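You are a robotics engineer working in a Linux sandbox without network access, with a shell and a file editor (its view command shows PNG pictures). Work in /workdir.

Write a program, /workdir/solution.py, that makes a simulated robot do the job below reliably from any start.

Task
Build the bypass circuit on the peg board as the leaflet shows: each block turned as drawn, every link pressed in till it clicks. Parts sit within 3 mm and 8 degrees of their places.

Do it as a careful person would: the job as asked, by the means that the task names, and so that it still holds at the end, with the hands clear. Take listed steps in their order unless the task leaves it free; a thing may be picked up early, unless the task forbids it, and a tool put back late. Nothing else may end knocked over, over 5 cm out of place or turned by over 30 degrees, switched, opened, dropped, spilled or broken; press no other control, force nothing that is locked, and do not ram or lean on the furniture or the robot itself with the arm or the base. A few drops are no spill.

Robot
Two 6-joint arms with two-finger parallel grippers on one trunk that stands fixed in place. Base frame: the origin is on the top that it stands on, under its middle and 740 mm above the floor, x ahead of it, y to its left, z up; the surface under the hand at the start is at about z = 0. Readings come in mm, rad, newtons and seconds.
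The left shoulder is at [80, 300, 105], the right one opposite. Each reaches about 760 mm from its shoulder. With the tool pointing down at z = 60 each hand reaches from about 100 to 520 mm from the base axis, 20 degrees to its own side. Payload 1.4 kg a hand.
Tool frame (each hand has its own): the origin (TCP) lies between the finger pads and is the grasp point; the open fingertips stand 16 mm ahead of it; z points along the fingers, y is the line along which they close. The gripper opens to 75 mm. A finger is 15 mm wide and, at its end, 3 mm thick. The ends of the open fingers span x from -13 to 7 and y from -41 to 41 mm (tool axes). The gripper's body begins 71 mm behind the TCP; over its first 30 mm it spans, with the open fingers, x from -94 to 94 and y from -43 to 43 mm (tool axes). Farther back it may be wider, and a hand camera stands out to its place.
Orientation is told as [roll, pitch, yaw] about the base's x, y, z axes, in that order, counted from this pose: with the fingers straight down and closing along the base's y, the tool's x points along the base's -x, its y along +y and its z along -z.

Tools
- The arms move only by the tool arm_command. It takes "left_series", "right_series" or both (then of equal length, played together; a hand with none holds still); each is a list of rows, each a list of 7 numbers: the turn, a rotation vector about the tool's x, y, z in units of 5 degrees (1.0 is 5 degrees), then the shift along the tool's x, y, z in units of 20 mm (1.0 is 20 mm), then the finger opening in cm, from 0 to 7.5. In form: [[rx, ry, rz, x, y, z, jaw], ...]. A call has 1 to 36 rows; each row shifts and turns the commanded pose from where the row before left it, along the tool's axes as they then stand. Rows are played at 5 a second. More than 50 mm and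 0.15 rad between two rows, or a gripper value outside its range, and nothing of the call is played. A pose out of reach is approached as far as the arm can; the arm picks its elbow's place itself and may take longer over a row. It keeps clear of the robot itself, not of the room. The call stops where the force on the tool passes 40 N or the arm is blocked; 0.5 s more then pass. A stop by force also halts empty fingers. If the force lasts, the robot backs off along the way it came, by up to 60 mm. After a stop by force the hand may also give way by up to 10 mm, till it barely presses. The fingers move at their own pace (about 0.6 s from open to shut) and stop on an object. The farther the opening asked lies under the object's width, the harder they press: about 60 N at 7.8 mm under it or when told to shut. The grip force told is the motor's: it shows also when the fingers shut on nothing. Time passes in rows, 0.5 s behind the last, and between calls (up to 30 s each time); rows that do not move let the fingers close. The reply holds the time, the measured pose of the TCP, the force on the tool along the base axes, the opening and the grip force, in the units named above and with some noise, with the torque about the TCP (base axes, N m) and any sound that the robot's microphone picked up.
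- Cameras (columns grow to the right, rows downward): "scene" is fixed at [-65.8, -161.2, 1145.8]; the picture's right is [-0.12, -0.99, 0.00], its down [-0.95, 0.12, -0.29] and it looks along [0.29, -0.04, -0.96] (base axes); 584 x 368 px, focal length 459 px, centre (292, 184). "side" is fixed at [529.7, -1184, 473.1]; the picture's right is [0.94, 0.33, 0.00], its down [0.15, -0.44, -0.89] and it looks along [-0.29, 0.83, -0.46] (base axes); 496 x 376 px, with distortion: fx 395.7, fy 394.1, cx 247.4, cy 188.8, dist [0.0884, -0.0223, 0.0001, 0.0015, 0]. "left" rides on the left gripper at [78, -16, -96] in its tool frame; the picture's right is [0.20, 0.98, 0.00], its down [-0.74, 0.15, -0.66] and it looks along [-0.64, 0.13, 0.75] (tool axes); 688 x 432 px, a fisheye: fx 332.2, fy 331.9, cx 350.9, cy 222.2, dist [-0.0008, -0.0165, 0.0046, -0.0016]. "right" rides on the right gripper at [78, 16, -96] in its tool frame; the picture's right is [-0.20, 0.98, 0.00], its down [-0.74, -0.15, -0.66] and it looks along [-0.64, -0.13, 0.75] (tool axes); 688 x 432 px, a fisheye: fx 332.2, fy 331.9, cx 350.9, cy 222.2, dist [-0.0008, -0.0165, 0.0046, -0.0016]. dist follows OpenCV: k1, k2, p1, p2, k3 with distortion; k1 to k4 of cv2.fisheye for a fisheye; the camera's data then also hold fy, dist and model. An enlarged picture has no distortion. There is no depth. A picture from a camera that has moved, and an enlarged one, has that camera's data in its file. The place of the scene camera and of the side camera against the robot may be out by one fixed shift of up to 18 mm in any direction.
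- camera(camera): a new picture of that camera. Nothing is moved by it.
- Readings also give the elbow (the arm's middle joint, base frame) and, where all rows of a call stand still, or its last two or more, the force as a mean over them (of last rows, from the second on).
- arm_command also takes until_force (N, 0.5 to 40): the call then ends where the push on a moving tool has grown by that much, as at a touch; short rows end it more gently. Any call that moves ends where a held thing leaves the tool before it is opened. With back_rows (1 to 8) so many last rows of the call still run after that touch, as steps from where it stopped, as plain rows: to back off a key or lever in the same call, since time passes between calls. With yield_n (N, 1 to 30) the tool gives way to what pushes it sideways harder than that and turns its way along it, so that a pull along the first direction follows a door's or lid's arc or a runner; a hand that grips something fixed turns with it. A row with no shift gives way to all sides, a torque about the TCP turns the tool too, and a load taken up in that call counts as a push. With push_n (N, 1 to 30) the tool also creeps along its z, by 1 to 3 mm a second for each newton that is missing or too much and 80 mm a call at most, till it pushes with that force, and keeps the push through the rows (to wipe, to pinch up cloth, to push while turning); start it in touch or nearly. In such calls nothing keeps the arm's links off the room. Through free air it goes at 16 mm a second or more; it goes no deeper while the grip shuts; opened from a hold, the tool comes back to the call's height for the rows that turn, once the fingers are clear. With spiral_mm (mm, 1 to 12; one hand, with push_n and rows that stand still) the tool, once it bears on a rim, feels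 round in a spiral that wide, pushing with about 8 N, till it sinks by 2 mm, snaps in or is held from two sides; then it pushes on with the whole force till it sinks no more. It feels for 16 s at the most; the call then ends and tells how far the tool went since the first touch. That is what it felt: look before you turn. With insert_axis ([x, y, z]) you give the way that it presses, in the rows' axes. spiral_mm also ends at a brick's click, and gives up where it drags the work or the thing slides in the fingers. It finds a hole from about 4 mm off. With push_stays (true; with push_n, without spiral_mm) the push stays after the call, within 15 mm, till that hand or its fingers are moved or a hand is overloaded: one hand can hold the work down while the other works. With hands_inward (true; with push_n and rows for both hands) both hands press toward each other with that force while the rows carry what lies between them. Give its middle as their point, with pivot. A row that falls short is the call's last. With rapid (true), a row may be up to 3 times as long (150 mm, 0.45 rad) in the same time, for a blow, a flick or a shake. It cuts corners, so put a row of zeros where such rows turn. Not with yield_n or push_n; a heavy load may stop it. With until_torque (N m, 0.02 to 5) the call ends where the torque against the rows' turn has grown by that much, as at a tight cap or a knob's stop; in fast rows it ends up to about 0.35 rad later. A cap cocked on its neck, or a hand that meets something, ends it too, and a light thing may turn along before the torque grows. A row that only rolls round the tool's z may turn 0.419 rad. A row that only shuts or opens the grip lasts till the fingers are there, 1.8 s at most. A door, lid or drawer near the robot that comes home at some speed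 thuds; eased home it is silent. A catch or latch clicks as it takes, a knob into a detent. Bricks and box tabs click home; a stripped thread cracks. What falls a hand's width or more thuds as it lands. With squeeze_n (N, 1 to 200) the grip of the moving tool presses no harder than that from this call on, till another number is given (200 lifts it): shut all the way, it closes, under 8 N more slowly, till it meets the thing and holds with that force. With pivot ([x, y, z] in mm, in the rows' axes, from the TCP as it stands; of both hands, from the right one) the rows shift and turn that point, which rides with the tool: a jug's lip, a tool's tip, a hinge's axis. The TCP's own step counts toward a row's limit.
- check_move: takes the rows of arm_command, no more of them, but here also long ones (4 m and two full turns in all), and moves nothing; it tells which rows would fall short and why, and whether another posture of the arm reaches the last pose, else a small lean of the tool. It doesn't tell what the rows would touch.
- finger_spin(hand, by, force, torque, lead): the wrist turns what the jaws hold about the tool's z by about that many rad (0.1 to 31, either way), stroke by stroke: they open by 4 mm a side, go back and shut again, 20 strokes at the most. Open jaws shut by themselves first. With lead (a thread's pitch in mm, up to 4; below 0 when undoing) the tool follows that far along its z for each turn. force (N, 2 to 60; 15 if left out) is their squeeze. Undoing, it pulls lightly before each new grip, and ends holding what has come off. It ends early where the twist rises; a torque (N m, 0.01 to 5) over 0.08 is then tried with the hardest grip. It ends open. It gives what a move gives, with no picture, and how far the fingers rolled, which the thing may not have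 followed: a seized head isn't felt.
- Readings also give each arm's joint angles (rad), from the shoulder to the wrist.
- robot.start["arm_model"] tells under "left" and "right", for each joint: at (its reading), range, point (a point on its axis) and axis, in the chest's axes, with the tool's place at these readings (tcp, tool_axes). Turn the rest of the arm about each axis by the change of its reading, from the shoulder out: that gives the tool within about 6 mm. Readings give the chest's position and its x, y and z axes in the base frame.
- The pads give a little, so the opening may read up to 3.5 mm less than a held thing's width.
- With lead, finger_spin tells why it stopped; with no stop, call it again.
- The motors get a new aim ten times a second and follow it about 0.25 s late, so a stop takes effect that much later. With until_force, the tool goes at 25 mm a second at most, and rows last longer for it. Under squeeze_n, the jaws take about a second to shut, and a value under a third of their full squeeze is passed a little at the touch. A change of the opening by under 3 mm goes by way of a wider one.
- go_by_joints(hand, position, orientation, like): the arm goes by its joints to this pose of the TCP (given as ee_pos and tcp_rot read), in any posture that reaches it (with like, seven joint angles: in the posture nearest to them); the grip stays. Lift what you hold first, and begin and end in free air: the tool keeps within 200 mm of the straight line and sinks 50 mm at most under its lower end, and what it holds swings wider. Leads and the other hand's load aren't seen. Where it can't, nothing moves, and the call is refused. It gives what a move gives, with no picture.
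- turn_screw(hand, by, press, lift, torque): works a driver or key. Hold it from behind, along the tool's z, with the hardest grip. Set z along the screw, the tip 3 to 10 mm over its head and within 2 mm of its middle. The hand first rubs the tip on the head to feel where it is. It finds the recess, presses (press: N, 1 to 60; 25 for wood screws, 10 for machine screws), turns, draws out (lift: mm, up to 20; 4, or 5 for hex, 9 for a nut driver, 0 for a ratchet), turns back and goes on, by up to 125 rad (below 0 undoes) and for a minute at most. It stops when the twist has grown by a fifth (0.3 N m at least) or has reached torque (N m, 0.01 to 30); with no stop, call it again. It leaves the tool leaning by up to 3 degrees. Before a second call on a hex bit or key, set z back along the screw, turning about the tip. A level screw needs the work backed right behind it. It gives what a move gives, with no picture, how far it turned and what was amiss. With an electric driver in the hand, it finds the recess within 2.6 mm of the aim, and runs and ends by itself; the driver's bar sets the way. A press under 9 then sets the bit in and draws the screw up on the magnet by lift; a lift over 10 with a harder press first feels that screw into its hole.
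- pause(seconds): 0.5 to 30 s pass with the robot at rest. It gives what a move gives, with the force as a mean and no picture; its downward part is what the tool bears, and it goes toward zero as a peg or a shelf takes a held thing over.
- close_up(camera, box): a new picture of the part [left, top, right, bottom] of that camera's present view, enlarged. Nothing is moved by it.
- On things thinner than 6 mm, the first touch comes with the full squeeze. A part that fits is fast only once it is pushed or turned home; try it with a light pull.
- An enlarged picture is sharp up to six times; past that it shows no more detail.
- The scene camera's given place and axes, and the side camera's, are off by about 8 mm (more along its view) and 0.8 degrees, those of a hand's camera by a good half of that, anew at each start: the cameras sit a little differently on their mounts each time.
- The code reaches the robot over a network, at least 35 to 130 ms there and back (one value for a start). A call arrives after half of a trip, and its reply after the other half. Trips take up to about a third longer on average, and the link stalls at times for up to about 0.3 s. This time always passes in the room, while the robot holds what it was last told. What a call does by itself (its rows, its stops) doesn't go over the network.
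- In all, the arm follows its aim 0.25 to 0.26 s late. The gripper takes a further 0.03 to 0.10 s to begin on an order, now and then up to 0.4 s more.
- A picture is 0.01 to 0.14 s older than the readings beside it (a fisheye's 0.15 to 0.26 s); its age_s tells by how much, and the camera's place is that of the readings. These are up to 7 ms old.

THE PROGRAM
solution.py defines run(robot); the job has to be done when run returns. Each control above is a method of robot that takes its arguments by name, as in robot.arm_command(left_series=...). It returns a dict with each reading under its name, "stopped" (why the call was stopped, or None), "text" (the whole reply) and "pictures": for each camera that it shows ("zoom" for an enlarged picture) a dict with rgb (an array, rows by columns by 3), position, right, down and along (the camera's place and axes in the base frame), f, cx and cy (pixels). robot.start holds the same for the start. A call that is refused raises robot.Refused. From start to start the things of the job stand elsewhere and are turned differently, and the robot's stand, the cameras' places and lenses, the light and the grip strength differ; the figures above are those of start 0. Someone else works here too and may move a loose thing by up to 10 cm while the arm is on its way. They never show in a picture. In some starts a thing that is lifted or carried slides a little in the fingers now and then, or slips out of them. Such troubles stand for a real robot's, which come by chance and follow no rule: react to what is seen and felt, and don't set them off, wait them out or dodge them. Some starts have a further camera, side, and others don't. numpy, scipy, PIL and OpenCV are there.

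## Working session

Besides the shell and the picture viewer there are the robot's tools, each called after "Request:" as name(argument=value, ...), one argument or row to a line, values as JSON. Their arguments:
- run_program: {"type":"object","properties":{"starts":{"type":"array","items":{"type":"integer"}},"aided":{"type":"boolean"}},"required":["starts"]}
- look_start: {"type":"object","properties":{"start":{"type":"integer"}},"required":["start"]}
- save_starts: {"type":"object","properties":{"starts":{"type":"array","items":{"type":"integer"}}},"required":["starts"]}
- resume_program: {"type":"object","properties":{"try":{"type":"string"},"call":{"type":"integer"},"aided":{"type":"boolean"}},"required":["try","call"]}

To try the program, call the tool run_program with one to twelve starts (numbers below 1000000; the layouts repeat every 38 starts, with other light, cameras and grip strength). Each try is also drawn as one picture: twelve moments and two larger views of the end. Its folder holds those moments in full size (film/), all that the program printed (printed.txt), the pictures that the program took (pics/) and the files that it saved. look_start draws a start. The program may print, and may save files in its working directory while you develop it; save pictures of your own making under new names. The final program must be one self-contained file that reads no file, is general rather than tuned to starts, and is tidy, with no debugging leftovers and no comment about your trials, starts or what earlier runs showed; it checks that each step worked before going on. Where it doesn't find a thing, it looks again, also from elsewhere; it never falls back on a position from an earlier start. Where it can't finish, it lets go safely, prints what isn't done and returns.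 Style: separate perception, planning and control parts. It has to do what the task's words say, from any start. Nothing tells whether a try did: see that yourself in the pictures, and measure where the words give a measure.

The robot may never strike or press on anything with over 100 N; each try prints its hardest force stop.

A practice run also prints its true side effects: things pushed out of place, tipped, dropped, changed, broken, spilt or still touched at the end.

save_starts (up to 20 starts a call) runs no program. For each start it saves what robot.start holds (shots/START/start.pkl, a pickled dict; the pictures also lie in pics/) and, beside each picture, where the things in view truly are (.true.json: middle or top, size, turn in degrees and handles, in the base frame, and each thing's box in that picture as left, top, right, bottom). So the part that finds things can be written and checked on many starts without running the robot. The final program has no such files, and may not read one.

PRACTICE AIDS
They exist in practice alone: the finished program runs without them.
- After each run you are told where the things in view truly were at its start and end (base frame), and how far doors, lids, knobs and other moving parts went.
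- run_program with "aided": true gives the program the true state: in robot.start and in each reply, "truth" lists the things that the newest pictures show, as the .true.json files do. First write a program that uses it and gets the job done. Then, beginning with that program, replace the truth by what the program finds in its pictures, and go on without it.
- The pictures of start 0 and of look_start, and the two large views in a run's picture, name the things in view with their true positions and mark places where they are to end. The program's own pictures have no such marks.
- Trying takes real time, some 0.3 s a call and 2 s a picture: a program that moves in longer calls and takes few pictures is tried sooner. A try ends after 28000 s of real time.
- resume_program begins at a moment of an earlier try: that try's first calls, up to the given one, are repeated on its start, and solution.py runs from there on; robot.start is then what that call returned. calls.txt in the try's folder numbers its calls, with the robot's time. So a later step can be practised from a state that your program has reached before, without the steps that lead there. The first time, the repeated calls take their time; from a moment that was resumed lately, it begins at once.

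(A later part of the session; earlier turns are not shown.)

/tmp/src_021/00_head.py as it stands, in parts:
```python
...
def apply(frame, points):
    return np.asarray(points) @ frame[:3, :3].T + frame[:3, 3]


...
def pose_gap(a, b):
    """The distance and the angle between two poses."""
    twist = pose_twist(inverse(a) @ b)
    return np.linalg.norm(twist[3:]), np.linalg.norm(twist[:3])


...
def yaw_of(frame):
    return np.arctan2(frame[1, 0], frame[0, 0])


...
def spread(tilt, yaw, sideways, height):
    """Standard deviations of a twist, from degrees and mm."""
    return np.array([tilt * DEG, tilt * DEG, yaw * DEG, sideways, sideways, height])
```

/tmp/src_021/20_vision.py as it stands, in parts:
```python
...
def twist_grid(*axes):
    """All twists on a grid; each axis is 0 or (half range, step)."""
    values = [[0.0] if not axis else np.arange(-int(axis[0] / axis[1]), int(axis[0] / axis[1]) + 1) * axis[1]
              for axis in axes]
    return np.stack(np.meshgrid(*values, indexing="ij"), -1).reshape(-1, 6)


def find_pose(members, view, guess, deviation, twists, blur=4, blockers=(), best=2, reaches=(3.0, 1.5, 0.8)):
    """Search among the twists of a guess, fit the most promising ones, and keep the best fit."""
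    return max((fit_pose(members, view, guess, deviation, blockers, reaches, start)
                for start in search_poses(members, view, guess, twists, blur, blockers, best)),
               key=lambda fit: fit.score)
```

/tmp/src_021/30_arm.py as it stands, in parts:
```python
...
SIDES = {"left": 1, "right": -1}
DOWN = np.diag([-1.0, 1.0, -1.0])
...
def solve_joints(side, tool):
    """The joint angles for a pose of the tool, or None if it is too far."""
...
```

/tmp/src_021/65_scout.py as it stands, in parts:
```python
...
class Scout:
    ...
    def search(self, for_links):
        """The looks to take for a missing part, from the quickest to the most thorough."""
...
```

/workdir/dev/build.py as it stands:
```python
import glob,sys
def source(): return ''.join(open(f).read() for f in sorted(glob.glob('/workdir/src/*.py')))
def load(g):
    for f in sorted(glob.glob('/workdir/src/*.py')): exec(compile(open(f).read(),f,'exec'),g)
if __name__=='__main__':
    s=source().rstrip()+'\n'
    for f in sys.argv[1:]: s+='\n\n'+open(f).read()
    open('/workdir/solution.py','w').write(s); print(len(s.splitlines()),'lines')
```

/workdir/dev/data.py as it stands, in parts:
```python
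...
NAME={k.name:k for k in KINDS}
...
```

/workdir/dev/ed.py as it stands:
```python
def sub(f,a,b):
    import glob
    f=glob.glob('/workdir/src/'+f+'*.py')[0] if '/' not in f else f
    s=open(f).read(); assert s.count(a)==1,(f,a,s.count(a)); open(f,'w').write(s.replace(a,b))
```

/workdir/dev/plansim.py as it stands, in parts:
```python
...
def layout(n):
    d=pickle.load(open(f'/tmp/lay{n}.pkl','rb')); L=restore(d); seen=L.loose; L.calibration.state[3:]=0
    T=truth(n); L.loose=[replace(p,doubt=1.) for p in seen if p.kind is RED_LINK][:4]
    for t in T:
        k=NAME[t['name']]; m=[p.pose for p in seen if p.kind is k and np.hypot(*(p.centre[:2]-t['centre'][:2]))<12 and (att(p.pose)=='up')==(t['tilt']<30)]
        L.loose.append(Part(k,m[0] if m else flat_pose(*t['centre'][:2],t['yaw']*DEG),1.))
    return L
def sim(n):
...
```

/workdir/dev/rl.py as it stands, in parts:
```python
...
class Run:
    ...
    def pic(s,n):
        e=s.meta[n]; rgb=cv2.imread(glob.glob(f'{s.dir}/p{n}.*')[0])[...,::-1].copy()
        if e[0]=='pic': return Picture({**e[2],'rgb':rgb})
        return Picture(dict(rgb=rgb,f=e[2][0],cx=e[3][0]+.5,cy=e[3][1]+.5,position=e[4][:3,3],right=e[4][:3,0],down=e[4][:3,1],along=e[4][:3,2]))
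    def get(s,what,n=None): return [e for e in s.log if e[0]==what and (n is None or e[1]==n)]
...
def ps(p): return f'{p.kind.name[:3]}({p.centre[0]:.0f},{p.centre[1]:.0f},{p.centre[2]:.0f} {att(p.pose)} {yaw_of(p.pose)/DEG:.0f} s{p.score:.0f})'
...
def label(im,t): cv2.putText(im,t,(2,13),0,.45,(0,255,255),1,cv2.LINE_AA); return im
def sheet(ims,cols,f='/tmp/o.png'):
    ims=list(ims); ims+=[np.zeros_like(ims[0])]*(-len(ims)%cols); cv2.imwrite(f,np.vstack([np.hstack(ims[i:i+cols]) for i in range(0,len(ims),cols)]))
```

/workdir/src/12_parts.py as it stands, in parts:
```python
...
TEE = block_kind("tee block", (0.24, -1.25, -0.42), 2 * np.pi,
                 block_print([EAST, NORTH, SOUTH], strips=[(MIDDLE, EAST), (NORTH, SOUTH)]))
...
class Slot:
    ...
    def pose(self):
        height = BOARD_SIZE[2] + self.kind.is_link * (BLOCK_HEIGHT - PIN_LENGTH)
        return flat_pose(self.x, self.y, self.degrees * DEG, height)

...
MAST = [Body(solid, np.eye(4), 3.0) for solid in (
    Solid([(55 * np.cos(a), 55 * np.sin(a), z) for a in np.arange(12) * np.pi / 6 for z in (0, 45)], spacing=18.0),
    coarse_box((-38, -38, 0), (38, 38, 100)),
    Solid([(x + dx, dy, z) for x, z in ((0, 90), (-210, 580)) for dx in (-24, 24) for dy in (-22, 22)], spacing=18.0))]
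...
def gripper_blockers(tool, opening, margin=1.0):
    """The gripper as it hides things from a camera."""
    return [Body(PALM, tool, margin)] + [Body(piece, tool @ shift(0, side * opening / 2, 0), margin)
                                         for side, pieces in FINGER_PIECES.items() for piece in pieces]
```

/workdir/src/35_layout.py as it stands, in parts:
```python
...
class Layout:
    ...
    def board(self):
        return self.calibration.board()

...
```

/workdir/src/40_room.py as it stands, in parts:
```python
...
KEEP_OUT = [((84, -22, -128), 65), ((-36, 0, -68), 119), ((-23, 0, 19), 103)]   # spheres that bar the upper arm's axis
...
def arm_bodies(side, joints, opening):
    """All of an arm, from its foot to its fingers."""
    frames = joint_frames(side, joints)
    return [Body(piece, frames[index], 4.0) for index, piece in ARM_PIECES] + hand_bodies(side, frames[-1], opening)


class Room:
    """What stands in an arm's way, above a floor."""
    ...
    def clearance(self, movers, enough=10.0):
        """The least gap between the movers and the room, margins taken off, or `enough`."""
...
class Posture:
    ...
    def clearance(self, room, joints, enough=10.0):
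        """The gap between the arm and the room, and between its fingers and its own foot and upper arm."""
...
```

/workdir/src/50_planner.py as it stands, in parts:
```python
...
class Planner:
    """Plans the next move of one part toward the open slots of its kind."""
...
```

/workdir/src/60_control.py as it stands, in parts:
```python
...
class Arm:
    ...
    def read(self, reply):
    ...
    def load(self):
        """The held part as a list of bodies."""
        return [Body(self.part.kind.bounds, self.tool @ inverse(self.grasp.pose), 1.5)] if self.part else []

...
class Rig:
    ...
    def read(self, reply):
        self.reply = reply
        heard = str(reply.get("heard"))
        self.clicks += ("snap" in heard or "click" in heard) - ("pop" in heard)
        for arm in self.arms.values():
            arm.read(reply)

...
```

View /tmp/o.png

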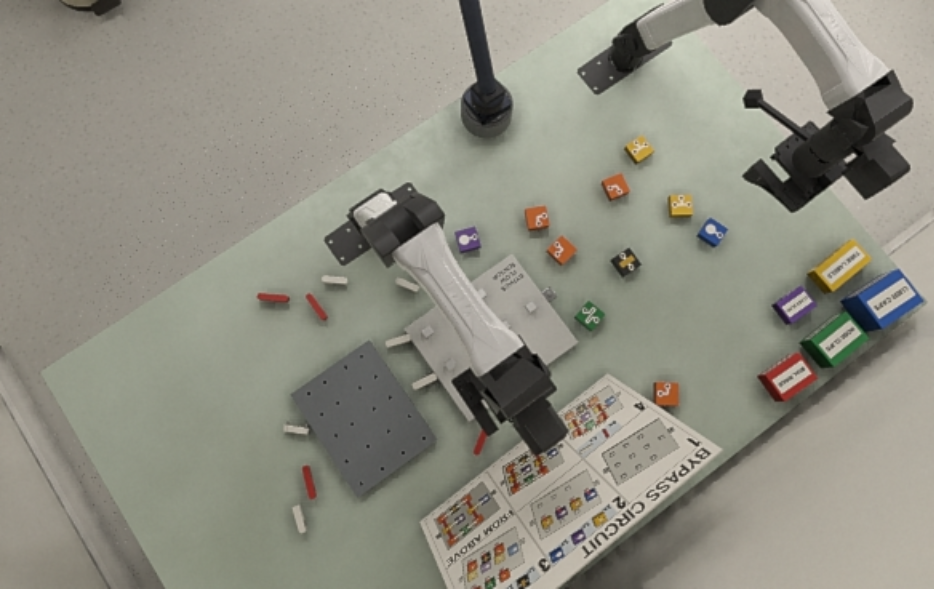

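```bash
cd /workdir/dev; export OMP_NUM_THREADS=1; python3 - <<'E'
from ed import sub
sub('50','[2, 2] > -0.7:','[2, 2] > -0.65:')
E
python3 build.py; python3 plansim.py 8; cat > t.py <<'E'
import plansim
from plansim import *
np.set_printoptions(precision=1,suppress=True,linewidth=200)
f=Planner.delivery; n=[0]
def g(self,side,grasp,m):
    d=f(self,side,grasp,m)
    if not d.slot and self.kind is not TEE and n[0]<4:
        n[0]+=1; print(ps(self.part),side,grasp.cost,d.target[:3,3],yaw_of(d.target),[str(s) for s in self.slots],[(o,u.cost,round(self.into_slot(o,u).cost,1)) for u in self.upright_grasps for o in (1,-1) if self.into_slot(o,u)],[ps(p) for p in self.layout.loose if np.linalg.norm(p.centre-self.layout.board[:3,3])<200])
    return d
Planner.delivery=g; sim(17)
E
python3 t.py | cut -c1-600
```

```text
2327 lines
8 20 5s/1s L(2) R R(2) R(2) R R R R R L(7)>R R R R R(2) R(2) R R R RH^164^153>R RH^159^165>R 
out(448,436,8 up 165 s0) 1 0.0 [450. 310.   0.] 1.5707963267948966 ['outlet block at (0, -30) on the board'] [(1, 0.0, np.float64(0.2)), (-1, 0.0, np.float64(0.3)), (1, 0.0, np.float64(0.2)), (-1, 0.0, np.float64(0.3)), (1, 0.48999999999999994, np.float64(0.2)), (-1, 0.48999999999999994, np.float64(0.2)), (1, 0.48999999999999994, np.float64(0.2)), (-1, 0.48999999999999994, np.float64(0.2)), (1, 1.5, np.float64(0.2)), (1, 1.5, np.float64(0.2)), (-1, 1.5, np.float64(0.2)), (1, 1.5, np.float64(0.2)), (1, 1.5, np.float64(0.2)), (-1, 1.5, np.float64(0.2)), (1, 1.9599999999999997, np.float64(0.2)), 
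elb(554,389,9 up -46 s0) 1 0.48999999999999994 [370. 250.   0.] 0.0 [] [] ['lon(267,-61,16 up 135 s236)', 'sho(231,-6,6 lie 143 s0)', 'sho(487,-74,9 down 81 s0)']
elb(370,250,9 up 0 s0) 1 0.0 [370. 250.   0.] 0.0 [] [] ['lon(267,-61,16 up 135 s236)', 'sho(231,-6,6 lie 143 s0)', 'sho(487,-74,9 down 81 s0)']
elb(370,250,9 up 0 s0) 1 0.0 [370. 250.   0.] 0.0 [] [] ['lon(267,-61,16 up 135 s236)', 'sho(231,-6,6 lie 143 s0)', 'sho(487,-74,9 down 81 s0)']
17 19 10s/2s L L L L>L L L L(2) L L(2) L>L>L>L>L>L>L>L>L>L>L>L>L>L>L>L>L>L>L>L>L>L>L>L>L>L>L>L>L>L>L>L>L>L>L>L(2) L R R L R(2) R R RH^196^153>L RH^186^142 
```

```bash
cd /workdir/dev; python3 build.py trace.py
```

```text
2415 lines
```

Request:
run_program(
  starts=[0,8,10,14],
  aided=true,
)

```text
start 0: the program ran to its end; ended at 1207 s after 809 calls; force stops 0; side effects: none; picture: runs/022_start0/film.png
truly, at the start (base frame, mm): inlet block middle [158.0, -191.0, 9.0], turned 112.0 degrees; outlet block middle [419.0, -124.0, 9.0], turned 172.0 degrees; tee block middle [184.0, -113.0, 9.0], turned -72.0 degrees; tee block middle [167.0, -288.0, 9.0], turned -168.0 degrees; coil block middle [421.0, 80.0, 9.0], turned 106.0 degrees; sensor block middle [333.0, 46.0, 9.0], turned -89.0 degrees; elbow block middle [19.0, -159.0, 9.0], turned -114.0 degrees; elbow block middle [339.0, -138.0, 9.0], turned 48.0 degrees; elbow block middle [253.0, -152.0, 9.0], turned -90.0 degrees; elbow block middle [497.0, 17.0, 9.0], turned -180.0 degrees; short link middle [307.0, -786.0, 9.0], turned 144.0 degrees; short link middle [490.0, -545.0, 9.0], turned -136.0 degrees; short link middle [226.0, -477.0, 9.0], turned 64.0 degrees; short link middle [57.0, -625.0, 9.0], turned -7.0 degrees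; short link middle [568.0, -589.0, 9.0], turned 80.0 degrees; short link middle [427.0, -765.0, 9.0], turned -130.0 degrees
truly, at the end (base frame, mm): inlet block middle [360.0, -260.0, 21.0], turned -90.0 degrees; outlet block middle [360.0, -380.0, 21.0], turned -90.0 degrees; tee block middle [360.0, -320.0, 21.0], turned -90.0 degrees; tee block middle [360.0, -440.0, 21.0], turned -90.0 degrees; coil block middle [432.0, -380.0, 21.0], turned 90.0 degrees; sensor block middle [288.0, -380.0, 21.0], turned 90.0 degrees; elbow block middle [288.0, -440.0, 21.0], turned 0.0 degrees; elbow block middle [432.0, -440.0, 21.0], turned 90.0 degrees; elbow block middle [288.0, -320.0, 21.0], turned -90.0 degrees; elbow block middle [432.0, -320.0, 21.0], turned -180.0 degrees; short link middle [432.0, -410.0, 32.0], turned 90.0 degrees; short link middle [288.0, -350.0, 32.0], turned -91.0 degrees; short link middle [288.0, -410.0, 32.0], turned 90.0 degrees; short link middle [360.0, -410.0, 32.0], turned -90.0 degrees; short link middle [432.0, -350.0, 32.0], turned -90.0 degrees; short link middle [360.0, -290.0, 32.0], turned -90.0 degrees
Trouble: the right arm fell short.
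Trouble: the right arm fell short.
Trouble: the right arm fell short.
Trouble: the elbow block slipped in the right hand.
The circuit is built.

start 8: the program ran to its end; ended at 1858 s after 1058 calls; force stops 0; side effects: none; picture: runs/022_start8/film.png
truly, at the start (base frame, mm): inlet block middle [443.0, 203.0, 9.0], turned 19.0 degrees; outlet block middle [189.0, -179.0, 9.0], turned 70.0 degrees; tee block middle [368.0, 187.0, 9.0], turned -35.0 degrees; tee block middle [234.0, 194.0, 9.0], turned -2.0 degrees; coil block middle [435.0, -82.0, 9.0], turned 14.0 degrees; sensor block middle [395.0, 35.0, 9.0], turned -2.0 degrees; elbow block middle [230.0, -49.0, 9.0], turned -26.0 degrees; elbow block middle [267.0, 110.0, 9.0], turned -103.0 degrees; elbow block middle [626.0, -57.0, 9.0], turned 141.0 degrees; elbow block middle [307.0, -49.0, 9.0], turned -171.0 degrees; short link middle [358.0, -394.0, 11.0], turned 80.0 degrees; short link middle [426.0, -701.0, 9.0], turned -16.0 degrees; short link middle [293.0, -624.0, 6.0], turned -133.0 degrees; short link middle [110.0, -424.0, 9.0], turned -131.0 degrees; short link middle [271.0, -391.0, 11.0], turned -110.0 degrees; short link middle [195.0, -320.0, 9.0], turned -149.0 degrees
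truly, at the end (base frame, mm): inlet block middle [360.0, -160.0, 21.0], turned -90.0 degrees; outlet block middle [360.0, -280.0, 21.0], turned -90.0 degrees; tee block middle [360.0, -340.0, 21.0], turned -90.0 degrees; tee block middle [360.0, -220.0, 21.0], turned -90.0 degrees; coil block middle [432.0, -280.0, 21.0], turned 90.0 degrees; sensor block middle [288.0, -280.0, 21.0], turned -90.0 degrees; elbow block middle [288.0, -220.0, 21.0], turned -90.0 degrees; elbow block middle [432.0, -220.0, 21.0], turned 180.0 degrees; elbow block middle [288.0, -340.0, 21.0], turned 0.0 degrees; elbow block middle [432.0, -340.0, 21.0], turned 90.0 degrees; short link middle [360.0, -190.0, 32.0], turned 90.0 degrees; short link middle [432.0, -250.0, 32.0], turned 90.0 degrees; short link middle [360.0, -310.0, 32.0], turned -90.0 degrees; short link middle [288.0, -310.0, 32.0], turned -90.0 degrees; short link middle [432.0, -310.0, 32.0], turned -90.0 degrees; short link middle [288.0, -250.0, 32.0], turned -90.0 degrees
Trouble: the short link isn't where it was.
The circuit is built.

start 10: the program ran to its end; ended at 1616 s after 931 calls; force stops 0; side effects: none; picture: runs/022_start10/film.png
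truly, at the start (base frame, mm): inlet block middle [361.0, 265.0, 9.0], turned 19.0 degrees; outlet block middle [387.0, 439.0, 9.0], turned 105.0 degrees; tee block middle [209.0, 185.0, 9.0], turned -31.0 degrees; tee block middle [560.0, 313.0, 9.0], turned 93.0 degrees; coil block middle [303.0, 520.0, 9.0], turned 85.0 degrees; sensor block middle [462.0, 375.0, 9.0], turned 130.0 degrees; elbow block middle [250.0, 324.0, 9.0], turned -132.0 degrees; elbow block middle [277.0, 224.0, 9.0], turned 12.0 degrees; elbow block middle [455.0, 239.0, 9.0], turned -68.0 degrees; elbow block middle [139.0, 432.0, 9.0], turned -40.0 degrees; short link middle [92.0, -64.0, 9.0], turned 24.0 degrees; short link middle [144.0, -168.0, 9.0], turned -110.0 degrees; short link middle [608.0, -270.0, 9.0], turned 104.0 degrees; short link middle [192.0, -302.0, 9.0], turned -101.0 degrees; short link middle [182.0, -105.0, 9.0], turned 11.0 degrees; short link middle [280.0, -364.0, 9.0], turned 101.0 degrees
truly, at the end (base frame, mm): inlet block middle [360.0, 140.0, 21.0], turned -90.0 degrees; outlet block middle [360.0, 20.0, 21.0], turned -90.0 degrees; tee block middle [360.0, 80.0, 21.0], turned -90.0 degrees; tee block middle [360.0, -40.0, 21.0], turned -90.0 degrees; coil block middle [432.0, 20.0, 21.0], turned 90.0 degrees; sensor block middle [288.0, 20.0, 21.0], turned 90.0 degrees; elbow block middle [432.0, 80.0, 21.0], turned 179.0 degrees; elbow block middle [288.0, -40.0, 21.0], turned 0.0 degrees; elbow block middle [288.0, 80.0, 21.0], turned -90.0 degrees; elbow block middle [432.0, -40.0, 21.0], turned 90.0 degrees; short link middle [360.0, 110.0, 32.0], turned 90.0 degrees; short link middle [360.0, -10.0, 32.0], turned -90.0 degrees; short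 link middle [432.0, -10.0, 32.0], turned 90.0 degrees; short link middle [432.0, 50.0, 32.0], turned 90.0 degrees; short link middle [288.0, 50.0, 32.0], turned 90.0 degrees; short link middle [288.0, -10.0, 32.0], turned -90.0 degrees
Trouble: the long link isn't where it was.
The circuit is built.

start 14: the program ran to its end; ended at 1619 s after 1033 calls; force stops 0; side effects: none; picture: runs/022_start14/film.png
truly, at the start (base frame, mm): inlet block middle [302.0, 11.0, 9.0], turned -56.0 degrees; outlet block middle [415.0, 139.0, 9.0], turned -82.0 degrees; tee block middle [197.0, -359.0, 9.0], turned -83.0 degrees; tee block middle [558.0, 47.0, 9.0], turned -122.0 degrees; coil block middle [226.0, 15.0, 9.0], turned -100.0 degrees; sensor block middle [491.0, -27.0, 9.0], turned 16.0 degrees; elbow block middle [280.0, 172.0, 9.0], turned 134.0 degrees; elbow block middle [407.0, 44.0, 9.0], turned -103.0 degrees; elbow block middle [291.0, -58.0, 9.0], turned 70.0 degrees; elbow block middle [221.0, -103.0, 9.0], turned -9.0 degrees; short link middle [432.0, -628.0, 9.0], turned -166.0 degrees; short link middle [292.0, -710.0, 9.0], turned -153.0 degrees; short link middle [198.0, -206.0, 9.0], turned 96.0 degrees; short link middle [527.0, -511.0, 9.0], turned -57.0 degrees; short link middle [324.0, -647.0, 9.0], turned -115.0 degrees; short link middle [488.0, -417.0, 9.0], turned 102.0 degrees
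truly, at the end (base frame, mm): inlet block middle [360.0, -160.0, 21.0], turned -90.0 degrees; outlet block middle [360.0, -280.0, 21.0], turned -90.0 degrees; tee block middle [360.0, -340.0, 21.0], turned -90.0 degrees; tee block middle [360.0, -220.0, 21.0], turned -90.0 degrees; coil block middle [432.0, -280.0, 21.0], turned -90.0 degrees; sensor block middle [288.0, -280.0, 21.0], turned 90.0 degrees; elbow block middle [432.0, -340.0, 21.0], turned 90.0 degrees; elbow block middle [432.0, -220.0, 21.0], turned 180.0 degrees; elbow block middle [288.0, -340.0, 21.0], turned 0.0 degrees; elbow block middle [288.0, -220.0, 21.0], turned -90.0 degrees; short link middle [360.0, -310.0, 32.0], turned 90.0 degrees; short link middle [432.0, -310.0, 32.0], turned 89.0 degrees; short link middle [360.0, -190.0, 32.0], turned 90.0 degrees; short link middle [432.0, -250.0, 32.0], turned 90.0 degrees; short link middle [288.0, -250.0, 32.0], turned -90.0 degrees; short link middle [288.0, -310.0, 32.0], turned -90.0 degrees
Trouble: the long link slipped in the right hand.
Trouble: the short link at (-72, 0) on the board didn't go in.
The elbow block at (-72, 30) on the board doesn't sit right.
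Trouble: the short link slipped in the right hand.
Trouble: the left hand didn't get the short link.
The circuit is built.
```

```bash
cd /workdir/dev; export OMP_NUM_THREADS=1; cp -r ../src /tmp/src_022; cat > stats.py <<'E'
import sys,glob,re
for d in sorted(glob.glob(f'/workdir/runs/{sys.argv[1]}*')):
    L=open(d+'/out.txt').read().split('\n'); seq=''
    for l in L:
        if 'SEAT' in l: seq+=' '+('W' if 'short' in l else 'R' if 'long' in l else 'b')
        if '  touch' in l and '!' not in l: seq+='t'
        if 'pushed' in l: seq+='+' if 'True' in l else '-'
    print(d[14:],seq,L[-2].strip())
    if len(sys.argv)>2:
        for l in L:
            if re.search('RECOVER|! |NOPATH|sits False|LETGO|Error',l) and 'snap' not in l: print('   ',l.split('[(')[0][:150])
E
python3 stats.py 022 v; ls ../runs/022_start0/film | head -20
```

```text
022_start0  b+ b+ b+ b+ b+ b+ b+ b+ b+ b+ W+ R+ W+ R+ W+ W+ W+ W+ R+ R+ 809 1206  END real 1477
     274  446    ! short row 6 (row 6: the arm would meet the robot's body; short by 17.0 mm and 0.0 rad)
     275  446    ! short row 1 (row 1: the arm would meet the robot's body; short by 20.0 mm and 0.017 rad)
     276  447    ! short row 1 (row 1: the arm would meet the robot's body; short by 20.0 mm and 0.017 rad)
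     276  447  RECOVER the right arm fell short 
     279  450    ! short row 1 (row 1: the arm would meet the robot's body; short by 20.0 mm and 0.017 rad)
     280  451    ! short row 1 (row 1: the arm would meet the robot's body; short by 19.0 mm and 0.017 rad)
     281  452    ! short row 1 (row 1: the arm would meet the robot's body; short by 19.0 mm and 0.017 rad)
     281  452  RECOVER the right arm fell short 
     284  454    ! short row 1 (row 1: the arm would meet the robot's body; short by 19.0 mm and 0.017 rad)
     285  455    ! short row 1 (row 1: the arm would meet the robot's body; short by 19.0 mm and 0.017 rad)
     286  456    ! short row 1 (row 1: the arm would meet the robot's body; short by 19.0 mm and 0.017 rad)
     286  456  RECOVER the right arm fell short 
     391  616    ! stopped in row 6 (right hand): the held thing left the tool  None [[-0.4, -0.7, -0.1]]
     391  616  RECOVER the elbow block slipped in the right hand 
022_start10  b+ b+ b--+ b+ b+ b+ b+ b+ b+ b+ R+ Wt-+ R+ W+ W+ R+ W+ W+ R+ W+ 931 1616  END real 1834
     507  854  RECOVER the long link isn't where it was 
022_start14  b+ b-+ b+ b+ b+ b+ b+ b+ b+ b+ W+ Wt- b+ W+ R+ W+ W+ W+ R+ R+ W+ R+ 1033 1619  END real 2001
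     458  735  RECOVER the long link slipped in the right hand 
     459  736    ! stopped in row 1 (right hand): the held thing left the tool  None [[0.7, -0.6, -0.3]]
     524  822  RECOVER the short link at (-72, 0) on the board didn't go in 
     545  848   sits False elbow block at (-72, 30) on the board
     549  856   sits False elbow block at (-72, 30) on the board
     748 1138  RECOVER the short link slipped in the right hand 
     749 1139    ! stopped in row 2 (right hand): the held thing left the tool  None [[0.4, 0.5, 0.0]]
     896 1392  RECOVER the left hand didn't get the short link 
022_start8  b+ b+ b+ b+ b+ b+ b+ b+ b+ b+ R+ R+ R+ W+ W+ Wt-+ W+ R+ W+ Wt+ 1058 1858  END real 2236
      76  180    ! stopped in row 2 (right hand): touch  10.0 [[-0.1, 0.5, 3.4]]
     604 1046  RECOVER the short link isn't where it was 
00_0s.png
01_38s.png
02_78s.png
03_136s.png
04_192s.png
05_274s.png
06_421s.png
07_582s.png
08_756s.png
09_886s.png
10_1037s.png
11_1207s.png
```

```bash
cd /workdir/dev; export OMP_NUM_THREADS=1; echo 14:; awk '$1>=505 && $1<=600' ../runs/022_start14/out.txt | cut -c1-190; echo 0:; awk '$1>=268 && $1<=312' ../runs/022_start0/out.txt | grep -v short| cut -c1-190; grep -h -B1 -A2 "  touch \[" ../runs/022_start{8,10}/out.txt | cut -c1-170
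```

```text
14:
 508  801   load p507 11.2 new [ 1.  -2.1  0.1  1.  -0.1  0.5]
 509  806  SEAT short link at (-72, 0) on the board real 1134
 514  810   load p513 11.1 m [ 0.  0. -0.  0. -0. -0.]
 514  810   board p513 0.81 2251 [-0.2 -0.1  0.1  0.  -0.6 -0.1] doubt [0.1 0.1 0.1 0.2 0.4 0.2]
 519  815   push from [ 0.8 -0.2 10.1] [ 0.1  0.2 -0.1] [ 1. -1. 11.  0.  3.]
 523  819   load p522 11.1 m [-0.  0. -0. -0.  0. -0.]
 523  819   board p522 0.79 2245 [ 0.6 -0.  -0.   0.1  2.3 -1.2] doubt [0.1 0.1 0.  0.3 0.4 0.2]
 523  819    touch [ -0.3   3.9   0.6 -13.3  -0.3   3.7] [  0. -13.   5.   0.   6.]
 523  819   pushed False h-4.4 [-0.1 -9.6  2.5] [-0.2, 0.2, 7.5] [  0. -13.   5.   0.   6.]
 524  822  RECOVER the short link at (-72, 0) on the board didn't go in [(72.8, array([-109.1,  489.3,  155.9])), (11.1, array([ 298.4, -237.7,   75.5]))]
 529  825   load p528 11.1 m [-0.  0. -0.  0. -0. -0.]
 530  830  SETDOWN [ 210. -230.    0.] up
 533  831   load p532 11.1 m [-0.  0.  0.  0.  0. -0.]
 539  839  CHECKALL
 542  843   board p542 0.80 2652 [ 0.  -0.1 -0.1  0.2 -0.9 -0.6] doubt [0.1 0.  0.  0.2 0.2 0.2]
 542  843   sits None elbow block at (-72, 30) on the board
 545  848   board p545 0.75 2593 [-0.1 -0.2 -0.   0.7 -0.1 -0.3] doubt [0.  0.  0.  0.2 0.2 0.1]
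 545  848   sits False elbow block at (-72, 30) on the board
 549  856   board p549 0.68 2545 [-0.1 -0.1  0.  -0.1 -0.6 -0.4] doubt [0.1 0.1 0.1 0.3 0.3 0.2]
 549  856   sits False elbow block at (-72, 30) on the board
 549  856  LOSE elb(294,-214,21 up -90 s200)
 549  856   forget elb(294,-214,21 up -90 s200)
 549  856  INSPECT [ 294.6 -244.4   23. ]
 552  860   parts p552 3s elb(293,-208,24 up -84 s179) sho(211,-229,13 up -0 s156) lon(279,-392,4 down 174 s151)
 555  868   parts p555 4s lon(281,-395,1 down 173 s176) elb(294,-207,24 up -84 s165) sho(210,-229,13 up -1 s77)
 555  868  INSPECT [ 294.2 -214.4   21. ]
 558  874   parts p558 3s elb(294,-208,25 up -84 s199) lon(281,-393,4 down -7 s144) sho(210,-229,13 up -0 s101)
 558  874  plan 0s 1 ('R', 'elb(294,-208,25 up -84 s199)', 'axis', 1, 'g0.0 c1.9 care0')
 561  882   parts p561 1s elb(294,-207,25 up -84 s207) sho(210,-229,12 up -1 s157)
 561  882  plan 0s 1 ('R', 'elb(294,-207,25 up -84 s207)', 'axis', 1, 'g0.0 c0.7 care0')
 566  890   grip off [-0.2  0.1 -0.3  0.1 -0.4  0. ]
 571  894   load p570 39.5 new [-0.2  0.1  0.6  0.5 -0.  -0.8]
 572  896  SEAT elbow block at (-72, 30) on the board real 1229
 577  900   load p576 39.5 m [-0.  0.  0. -0. -0.  0.]
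 577  900   board p576 0.86 1522 [-0.1 -0.3 -0.   0.6  0.4 -0.4] doubt [0.1 0.  0.1 0.2 0.2 0.2]
 581  905   push from [ 0.6  0.5 10.8] [-0.1 -0.  -0.2] 
 582  907   pushed True [-0.8 -0.2  0.9] [0.7, 0.1, 3.4] 
 587  912   board p587 0.86 1834 [ 0.  -0.1  0.   0.4  0.6 -0.5] doubt [0.1 0.  0.  0.2 0.2 0.2]
 587  912  plan 1s 9 ('R', 'sho(335,-642,13 up 65 s208)', 'axis', 1, 'g0.5 c2.2 care0')
 591  921   parts p591 1s sho(334,-642,11 up 65 s140) sho(303,-705,13 up 27 s116)
 591  921  plan 0s 1 ('R', 'sho(334,-642,11 up 65 s140)', 'axis', 1, 'g0.5 c1.4 care0')
 596  929   grip off [-0.3 -0.1 -0.1 -1.   1.2  1.7]
0:
 272  438  plan 0s 4 ('R', 'elb(20,-162,9 up -113 s195)', 'axis', 1, 'g0.0 c1.3 care0')
 278  449  plan 0s 4 ('R', 'elb(20,-162,9 up -113 s195)', 'axis', 1, 'g0.0 c0.3 care0')
 283  454  plan 0s 4 ('R', 'elb(20,-162,9 up -113 s195)', 'axis', 1, 'g0.0 c0.3 care0')
 288  458  plan 0s 4 ('R', 'sen(350,-150,9 up 30 s285)', 'axis', 1, 'g0.0 c1.3 care0')
 292  466   parts p292 1s sen(350,-149,8 up 30 s278) lon(411,-168,11 up 89 s121)
 292  466  plan 0s 1 ('R', 'sen(350,-149,8 up 30 s278)', 'axis', 1, 'g0.0 c0.3 care0')
 297  474   grip off [-0.   0.1 -0.1  0.5 -0.   0.5]
 302  479   load p301 39.6 new [ 0.1  0.2  0.2  0.7  0.1 -0.6]
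 303  484  SEAT sensor block at (-72, -30) on the board real 785
 308  488   load p307 39.6 m [ 0. -0. -0. -0. -0. -0.]
 308  488   board p307 0.80 1525 [-0.2 -0.1  0.   0.1 -0.2  0.8] doubt [0.1 0.1 0.1 0.4 0.5 0.3]
 311  492   push from [ 0.6 -0.1 12.2] [-0.1 -0.   0.2] 
 312  494   pushed True [ 0.1  0.3 -0.1] [-0.2, -0.8, 3.3] 
 696 1178   board p695 0.83 1979 [ 0.2  0.1  0.  -0.8  0.4  0.3] doubt [0.1 0.1 0.  0.3 0.3 0.3]
 696 1178    touch [-0.3 -0.5 -0.2  1.3 -1.8  5.8] [ 2.  1.  7. -1.  1.]
 696 1178   pushed False h-1.4 [1.8 1.1 5.9] [-0.1, -1.5, 2.4] [ 2.  1.  7. -1.  1.]
 702 1184   load p701 10.8 m [ 0. -0.  0.  0. -0.  0.]
--
1047 1836   board p1046 0.83 2119 [ 0.1  0.  -0.2  0.2 -0.2  0.6] doubt [0.1 0.  0.  0.2 0.2 0.2]
1047 1836    touch [-0.3  0.5 -0.1 -1.1 -0.2  5.9] [ 0. -1.  7.  0.  2.]
1048 1840    !  snap 18.0 [[0.6, 3.8, 16.1]]
1048 1840   pushed True [-0.4 -1.  -1.4] [0.6, 3.8, 16.1] [0. 0. 0. 0. 2.]
--
 542  901   board p541 0.82 2004 [-0.1  0.3  0.2 -0.4  1.4 -0.2] doubt [0.1 0.1 0.1 0.3 0.3 0.3]
 542  901    touch [-0.1 -0.9 -0.2  3.   0.7  6.4] [-1.  3.  8.  0.  2.]
 542  901   pushed False h-0.9 [-0.5  2.8  6.2] [-0.2, -0.2, 2.2] [-1.  3.  8.  0.  2.]
 548  907   load p547 10.8 m [ 0. -0.  0. -0.  0. -0.]
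```

```bash
cd /workdir/dev; export OMP_NUM_THREADS=1; awk '$1>=313 && $1<=470' ../runs/022_start0/out.txt | grep "plan\|RECOV" | cut -c1-120 | head -12; cat > t.py <<'E'
from rl import *
np.set_printoptions(precision=1,suppress=True,linewidth=200)
def told(a,s): return pose(Rotation.from_euler("xyz", a[s + "_tcp_rot"]).as_matrix() @ DOWN,a[s + "_ee_pos"])
out=[]
for d in glob.glob('/workdir/runs/02*')+glob.glob('/workdir/runs/019*'):
    try: r=Run(d[14:])
    except Exception: continue
    for e in r.get('cmd'):
        for s,sd in SIDES.items():
            if s+'_series' in e[2]:
                T=told(e[3],s); q=solve_joints(sd,T)
                if q is None or np.hypot(*T[:2,3])>260: continue
                B=arm_bodies(sd,q,e[3][s+'_grip_width']); c=[Room(MAST).clearance([b],99) for b in B[2:]]
                C=apply(T,[np.multiply(k,(1,sd,1)) for k,_ in KEEP_OUT]); why=[v for k,v in e[3].items() if 'out of reach' in k]
                if min(c)<60: out.append((round(min(c)),2+int(np.argmin(c)),d[14:],e[1],s[0],*[np.r_[np.hypot(*x[:2]),x[2]] for x in C],T[:3,3],'BODY' if why and 'body' in why[0] else ''))
out.sort(key=lambda o:o[0])
for o in [o for o in out if o[-1]][::4]+[o for o in out if not o[-1]][:30:3]: print(*o)
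E
python3 t.py
```

```text
 317  499  plan 0s 3 ('R', 'coi(423,80,7 up 106 s254)', 'axis', 1, 'g0.5 c2.5 care0')
 321  509  plan 0s 1 ('R', 'coi(422,78,9 up 106 s337)', 'axis', 1, 'g0.5 c1.5 care0')
 349  546  plan 0s 2 ('R', 'elb(498,17,9 up -179 s130)', 'axis', 1, 'g2.0 c3.1 care0')
 353  556  plan 0s 1 ('R', 'elb(499,14,10 up 180 s215)', 'axis', 1, 'g2.0 c2.2 care0')
 380  593  plan 0s 1 ('R', 'elb(20,-162,9 up -113 s195)', 'axis', 0, 'g0.0 c1.7 care0')
 384  604  plan 0s 1 ('R', 'elb(18,-159,9 up -114 s229)', 'axis', 0, 'g0.0 c0.5 care0')
 391  616  RECOVER the elbow block slipped in the right hand [(74.9, array([-110.1,  482.8,  157.7])), (0.0, array([  17
 397  621  plan 0s 1 ('R', 'elb(16,-153,9 up -118 s208)', 'axis', 0, 'g0.0 c0.6 care0')
 400  624  plan 0s 1 ('R', 'elb(16,-153,10 up -118 s229)', 'axis', 0, 'g0.0 c0.5 care0')
 431  670  plan 1s 9 ('R', 'sho(229,-480,12 up 64 s207)', 'axis', 1, 'g0.5 c1.9 care0')
 434  676  plan 0s 1 ('R', 'sho(226,-479,13 up 64 s117)', 'axis', 1, 'g0.5 c1.0 care0')
 459  708  plan 1s 8 ('R', 'lon(176,-400,12 up 82 s182)', 'axis', 1, 'g0.0 c0.7 care0')
27 6 022_start0 274 r [238.4 206.4] [140.7 142.9] [153.5  56.3] [  16.6 -171.7   76. ] BODY
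27 6 022_start0 280 r [238.2 205.7] [140.2 142.6] [152.6  56. ] [  16.7 -170.9   75.6] BODY
27 6 022_start0 286 r [238.3 205.6] [140.4 142.5] [152.7  55.9] [  16.8 -171.    75.5] BODY
2 6 021_start3 451 l [235.9 185. ] [134.9  97.7] [164.6  16.5] [113.7 140.6  40.5] 
3 6 021_start3 453 l [237.1 176.4] [136.8  88.6] [166.8   7.5] [115.6 141.6  31.6] 
4 6 021_start3 455 l [238.4 173.8] [137.9  86. ] [167.9   4.9] [116.8 142.1  29. ] 
7 6 021_start3 446 l [233.8 208.7] [132.3 123.9] [158.2  42.1] [106.6 138.3  65.8] 
8 11 019_start9 231 r [ 86.5 146.5] [125.4  91. ] [115.2   3.7] [ 94.6 -39.9  21.5] 
10 11 019_start9 229 r [ 84.4 157.2] [125.7 101.6] [115.3  14.2] [ 94.6 -39.3  32.1] 
11 13 021_start17 910 l [ 69.6 137.3] [199.7 106.5] [207.5  19. ] [180.1  15.1  32. ] 
11 11 021_start9 241 r [ 85.  151.2] [126.2  93.8] [115.    6.6] [ 94.3 -40.2  24.8] 
12 13 021_start17 907 l [ 70.1 141. ] [200.1 111.6] [209.1  24.2] [181.4  15.7  36.9] 
13 4 022_start8 943 r [121.2 285.4] [146.6 178.4] [223. 150.] [210.1  28.6 175.8] 
```

```bash
cd /workdir/dev; export OMP_NUM_THREADS=1; awk '$1>=868 && $1<=925' ../runs/022_start14/out.txt | cut -c1-170; grep -B1 "pushed False" ../runs/022_start1[04]/out.txt | cut -c27-150; cat > t.py <<'E'
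from rl import *
r=Run('022_start14'); ns=[n for n,e in r.meta.items() if 880<n<915 and glob.glob(f'{r.dir}/p{n}.png')]; print(ns)
sheet([label(r.pic(n).rgb[...,::-1].copy(),str(n)) for n in ns[:4]],2)
E
python3 t.py
```

```text
 870 1346   parts p870 1s sho(318,-686,4 down 58 s152)
 870 1346  plan 0s 1 ('R', 'sho(318,-686,4 down 58 s152)', 'axis', 0, 'g0.5 c9.3 care0')
 875 1354   grip off [-0.1  0.  -0.2  0.1  0.3 -0.4]
 880 1358   load p879 44.9 new [-0.4  4.7  0.5 -2.8 -0.   0.6]
 880 1358  HANDOVER [330.   0. 140.]
 885 1370   load p884 44.9 m [ 0.   0.1 -0.   0.  -0.   0. ]
 895 1391   grip off [-0.   0.2  0.2  0.3 -0.1  0.4]
 896 1392  RECOVER the left hand didn't get the short link [(0.0, array([309.2,  27.1, 142.5])), (44.9, array([328.2,  -4.2, 149.9]))]
 906 1410   load p905 44.9 m [-0.   0.1  0.   0.  -0.   0. ]
 906 1410  HANDOVER [330.   0. 140.]
 910 1413   load p909 44.9 m [ 1.   1.5  0.7  0.1  0.1 -0.7]
 920 1434   grip off [-0.2 -0.2 -0.1  0.5  0.6 -0.2]
t- 133  264   push from [0.  0.4 9. ] [0.1 0.1 0. ] 
t: 134  266   pushed False [-0.2  0.7  6. ] [-0.8, 1.6, 0.1] 

t- 145  277   push from [-1.5  0.7  7.4] [ 0.3  0.3 -0.2] 
t: 146  279   pushed False [-1.8  1.2  6.2] [-0.5, 0.3, 2.1] 

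t- 542  901    touch [-0.1 -0.9 -0.2  3.   0.7  6.4] [-1.  3.  8.  0.  2.]
t: 542  901   pushed False h-0.9 [-0.5  2.8  6.2] [-0.2, -0.2, 2.2] [-1.  3.  8.  0.  2.]

t- 102  200   push from [-0.3  0.4 10.4] [-0.   0.3  0.1] 
t: 103  203   pushed False [-2.9  0.6  7.2] [-1.7, 0.6, 0.8] 

t- 523  819    touch [ -0.3   3.9   0.6 -13.3  -0.3   3.7] [  0. -13.   5.   0.   6.]
t: 523  819   pushed False h-4.4 [-0.1 -9.6  2.5] [-0.2, 0.2, 7.5] [  0. -13.   5.   0.   6.]
[884, 890, 905, 909]
```

View /tmp/o.png

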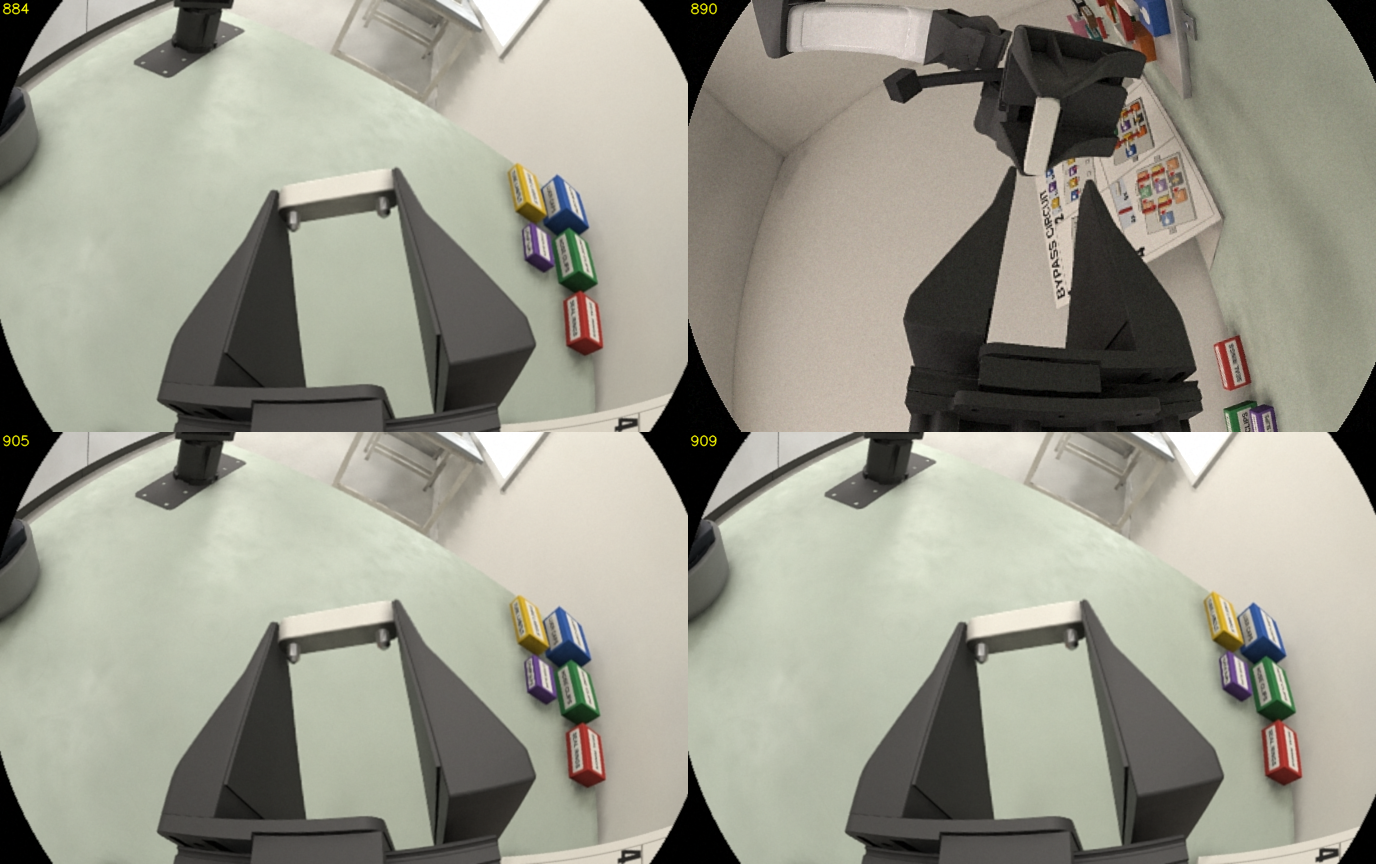

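```bash
cd /workdir/dev; export OMP_NUM_THREADS=1; cat > hand.py <<'E'
from rl import *
np.set_printoptions(precision=1,suppress=True,linewidth=200)
def cases(pat):
    for d in sorted(glob.glob(f'/workdir/runs/{pat}*')):
        r=Run(d[14:]); LD=r.get('load'); ns=sorted(n for n,e in r.meta.items() if e[0]=='pic')
        for l in open(d+'/out.txt'):
            if 'HANDOVER' in l:
                n=int(l.split()[0]); e=[e for e in LD if e[1]>n][0]; g=r.meta[e[1]]; m=r.meta[[k for k in ns if k>e[1]+1][0]]
                if m[3]!=g[3] and pose_gap(m[5],g[5])[0]<100: yield d[14:],m[1],NAME[e[3]],e[4],(r.pic(m[1]),m[4]),gripper_blockers(g[5],g[6],.5)+gripper_blockers(m[5],m[6],.5),m[5]
if __name__=='__main__':
  for name,n,k,place,view,fingers,tool in cases('02'):
    out=[]
    for sh,dev,tw in ((k.shape,spread(2,2,6,6),twist_grid(0,0,0,(12,2),(12,2),(12,3))),(k.close_shapes,spread(1.5,1.5,4,4),twist_grid(0,0,0,(8,2),(8,2),(6,3)))):
        f=max((find_pose([(s,np.eye(4))],view,place,dev,tw,3,fingers,best=4) for s in (sh if isinstance(sh,list) else [sh])),key=lambda f:f.score)
        out+=[tool[:3,:3].T@(apply(f.pose,k.centre)-apply(place,k.centre)),'%.2f %.0f |'%(f.support,f.score)]
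    print(name,n,k.name[:3],*out)
E
python3 hand.py; awk '$1>=886 && $1<=896' ../runs/022_start14/out.txt; python3 - <<'E'
import pickle
log=pickle.load(open('/workdir/runs/022_start14/log.pkl','rb'))
for e in log:
    if e[0]=='cmd' and (886<=e[1]<=897 or 918<=e[1]<=921):
        print(e[1],[(x['centre'],x['yaw'],x['tilt']) for x in e[3]['truth'] if x['centre'][2]>80], e[3]['left_ee_pos'],e[3]['right_ee_pos'],e[3]['left_grip_width'])
E
```

```text
 895 1391   grip off [-0.   0.2  0.2  0.3 -0.1  0.4]
 896 1392  RECOVER the left hand didn't get the short link [(0.0, array([309.2,  27.1, 142.5])), (44.9, array([328.2,  -4.2, 149.9]))]
886 [([324.0, -1.0, 146.0], -161.0, 90)] [321.3, 549.3, 108.6] [333.0, -2.9, 143.5] 30.0
887 [([324.0, -1.0, 146.0], -161.0, 90)] [322.6, 75.6, 146.7] [332.9, -2.9, 143.2] 30.0
888 [([324.0, -1.0, 146.0], -161.0, 90)] [303.2, 62.5, 146.4] [332.9, -2.9, 143.2] 30.0
891 [([324.0, -1.0, 146.0], -161.0, 90)] [293.8, 44.6, 152.1] [332.8, -2.9, 143.1] 30.0
892 [([324.0, -1.0, 146.0], -161.0, 90)] [298.9, 34.6, 146.8] [332.8, -2.9, 143.1] 30.0
893 [([323.0, -1.0, 146.0], -161.0, 90)] [302.8, 27.8, 143.6] [332.8, -3.0, 143.0] 30.0
894 [([323.0, -1.0, 146.0], -161.0, 90)] [304.5, 24.4, 143.9] [332.8, -3.0, 143.0] 30.0
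895 [([323.0, -1.0, 146.0], -161.0, 90)] [304.7, 22.4, 146.1] [332.7, -3.0, 143.0] 30.0
896 [([323.0, -1.0, 146.0], -161.0, 90)] [305.5, 22.5, 146.1] [332.7, -3.0, 143.0] 0.0
897 [([323.0, -1.0, 146.0], -161.0, 90)] [305.8, 22.5, 146.6] [332.7, -3.0, 143.0] 0.0
918 [([324.0, 1.0, 141.0], -161.0, 90)] [313.3, 21.9, 138.9] [332.5, -0.8, 137.5] 30.0
919 [([324.0, 1.0, 141.0], -161.0, 90)] [313.9, 18.3, 140.2] [332.5, -0.7, 137.5] 30.0
920 [([324.0, 1.0, 141.0], -161.0, 90)] [314.3, 17.1, 140.9] [332.5, -0.7, 137.5] 30.0
921 [([324.0, 1.0, 140.0], -161.0, 90)] [314.5, 16.8, 141.2] [332.8, -0.7, 137.3] 11.1Traceback (most recent call last):
  File "/workdir/dev/hand.py", line 11, in <module>
    for name,n,k,place,view,fingers,tool in cases('02'):
                                            ~~~~~^^^^^^
  File "/workdir/dev/hand.py", line 5, in cases
    r=Run(d[14:]); LD=r.get('load'); ns=sorted(n for n,e in r.meta.items() if e[0]=='pic')
  File "/workdir/dev/rl.py", line 4, in __init__
    s.dir=glob.glob(f'/workdir/runs/{name}*')[0]; s.log=pickle.load(open(s.dir+'/log.pkl','rb')); s.meta={e[1]:e for e in s.log if e[0] in('pic','scene')}
                                                                    ~~~~^^^^^^^^^^^^^^^^^^^^^^^
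FileNotFoundError: [Errno 2] No such file or directory: '/workdir/runs/020_start17/log.pkl'
```

```bash
cd /workdir/dev; export OMP_NUM_THREADS=1; sed -i "s/cases('02')/cases('02[1-9]')/" hand.py; python3 hand.py
```

```text
021_start11 842 sho [-1.6  2.8  0.2] 0.86 84 | [-1.4  3.   0.3] 0.89 127 |
021_start17 273 sho [-1.4 -1.6  0.1] 0.89 87 | [-1.9 -1.4  1.1] 0.94 134 |
021_start17 872 sho [ 5.  -3.7 -4. ] 0.86 151 | [ 4.4 -3.8 -2.7] 0.92 240 |
021_start3 777 sho [-0.5  1.9  2.1] 0.78 71 | [-0.4  1.7  2.4] 0.80 104 |
021_start3 834 sho [ 0.8 -0.6 -0.9] 0.78 59 | [ 0.8 -0.4 -0.6] 0.81 92 |
021_start3 925 sho [-0.3  0.4 -1.1] 0.93 109 | [-0.4  0.6 -0.6] 0.94 155 |
021_start9 1082 lon [ 0.1 -1.2 -0.6] 0.86 157 | [ 0.1 -1.3  0.2] 0.82 199 |
022_start10 815 lon [-1.5 -1.8  2.6] 0.91 135 | [-1.4 -1.7  2.6] 0.97 207 |
022_start14 223 lon [-0.5  0.   1.7] 0.85 96 | [-0.2 -0.1  1.5] 0.93 158 |
022_start14 806 lon [-2.1 -0.9  4.3] 0.89 140 | [-1.9 -1.   3.8] 0.89 187 |
022_start14 890 sho [ 9.7 -3.5 -8.6] 0.84 134 | [ 5.7 -3.1 -4.6] 0.90 226 |
022_start14 915 sho [ 1.7 -1.1  1.5] 0.86 137 | [ 2.5 -1.3  0.6] 0.79 157 |
022_start8 273 sho [-3.1  2.8  2.5] 0.86 75 | [-3.3  2.9  3.1] 0.79 74 |
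022_start8 796 sho [0.5 2.7 0.9] 0.82 78 | [-0.1  2.8  2.3] 0.86 123 |
022_start8 855 sho [ 5.5 -3.9 -0.7] 0.66 56 | [ 5.5 -3.9 -0.1] 0.69 84 |
022_start8 935 sho [1.2 2.6 2.6] 0.86 69 | [0.9 2.5 3.2] 0.88 102 |
022_start8 990 sho [0.7 3.1 1.5] 0.92 91 | [0.8 3.3 1.6] 0.92 127 |
```

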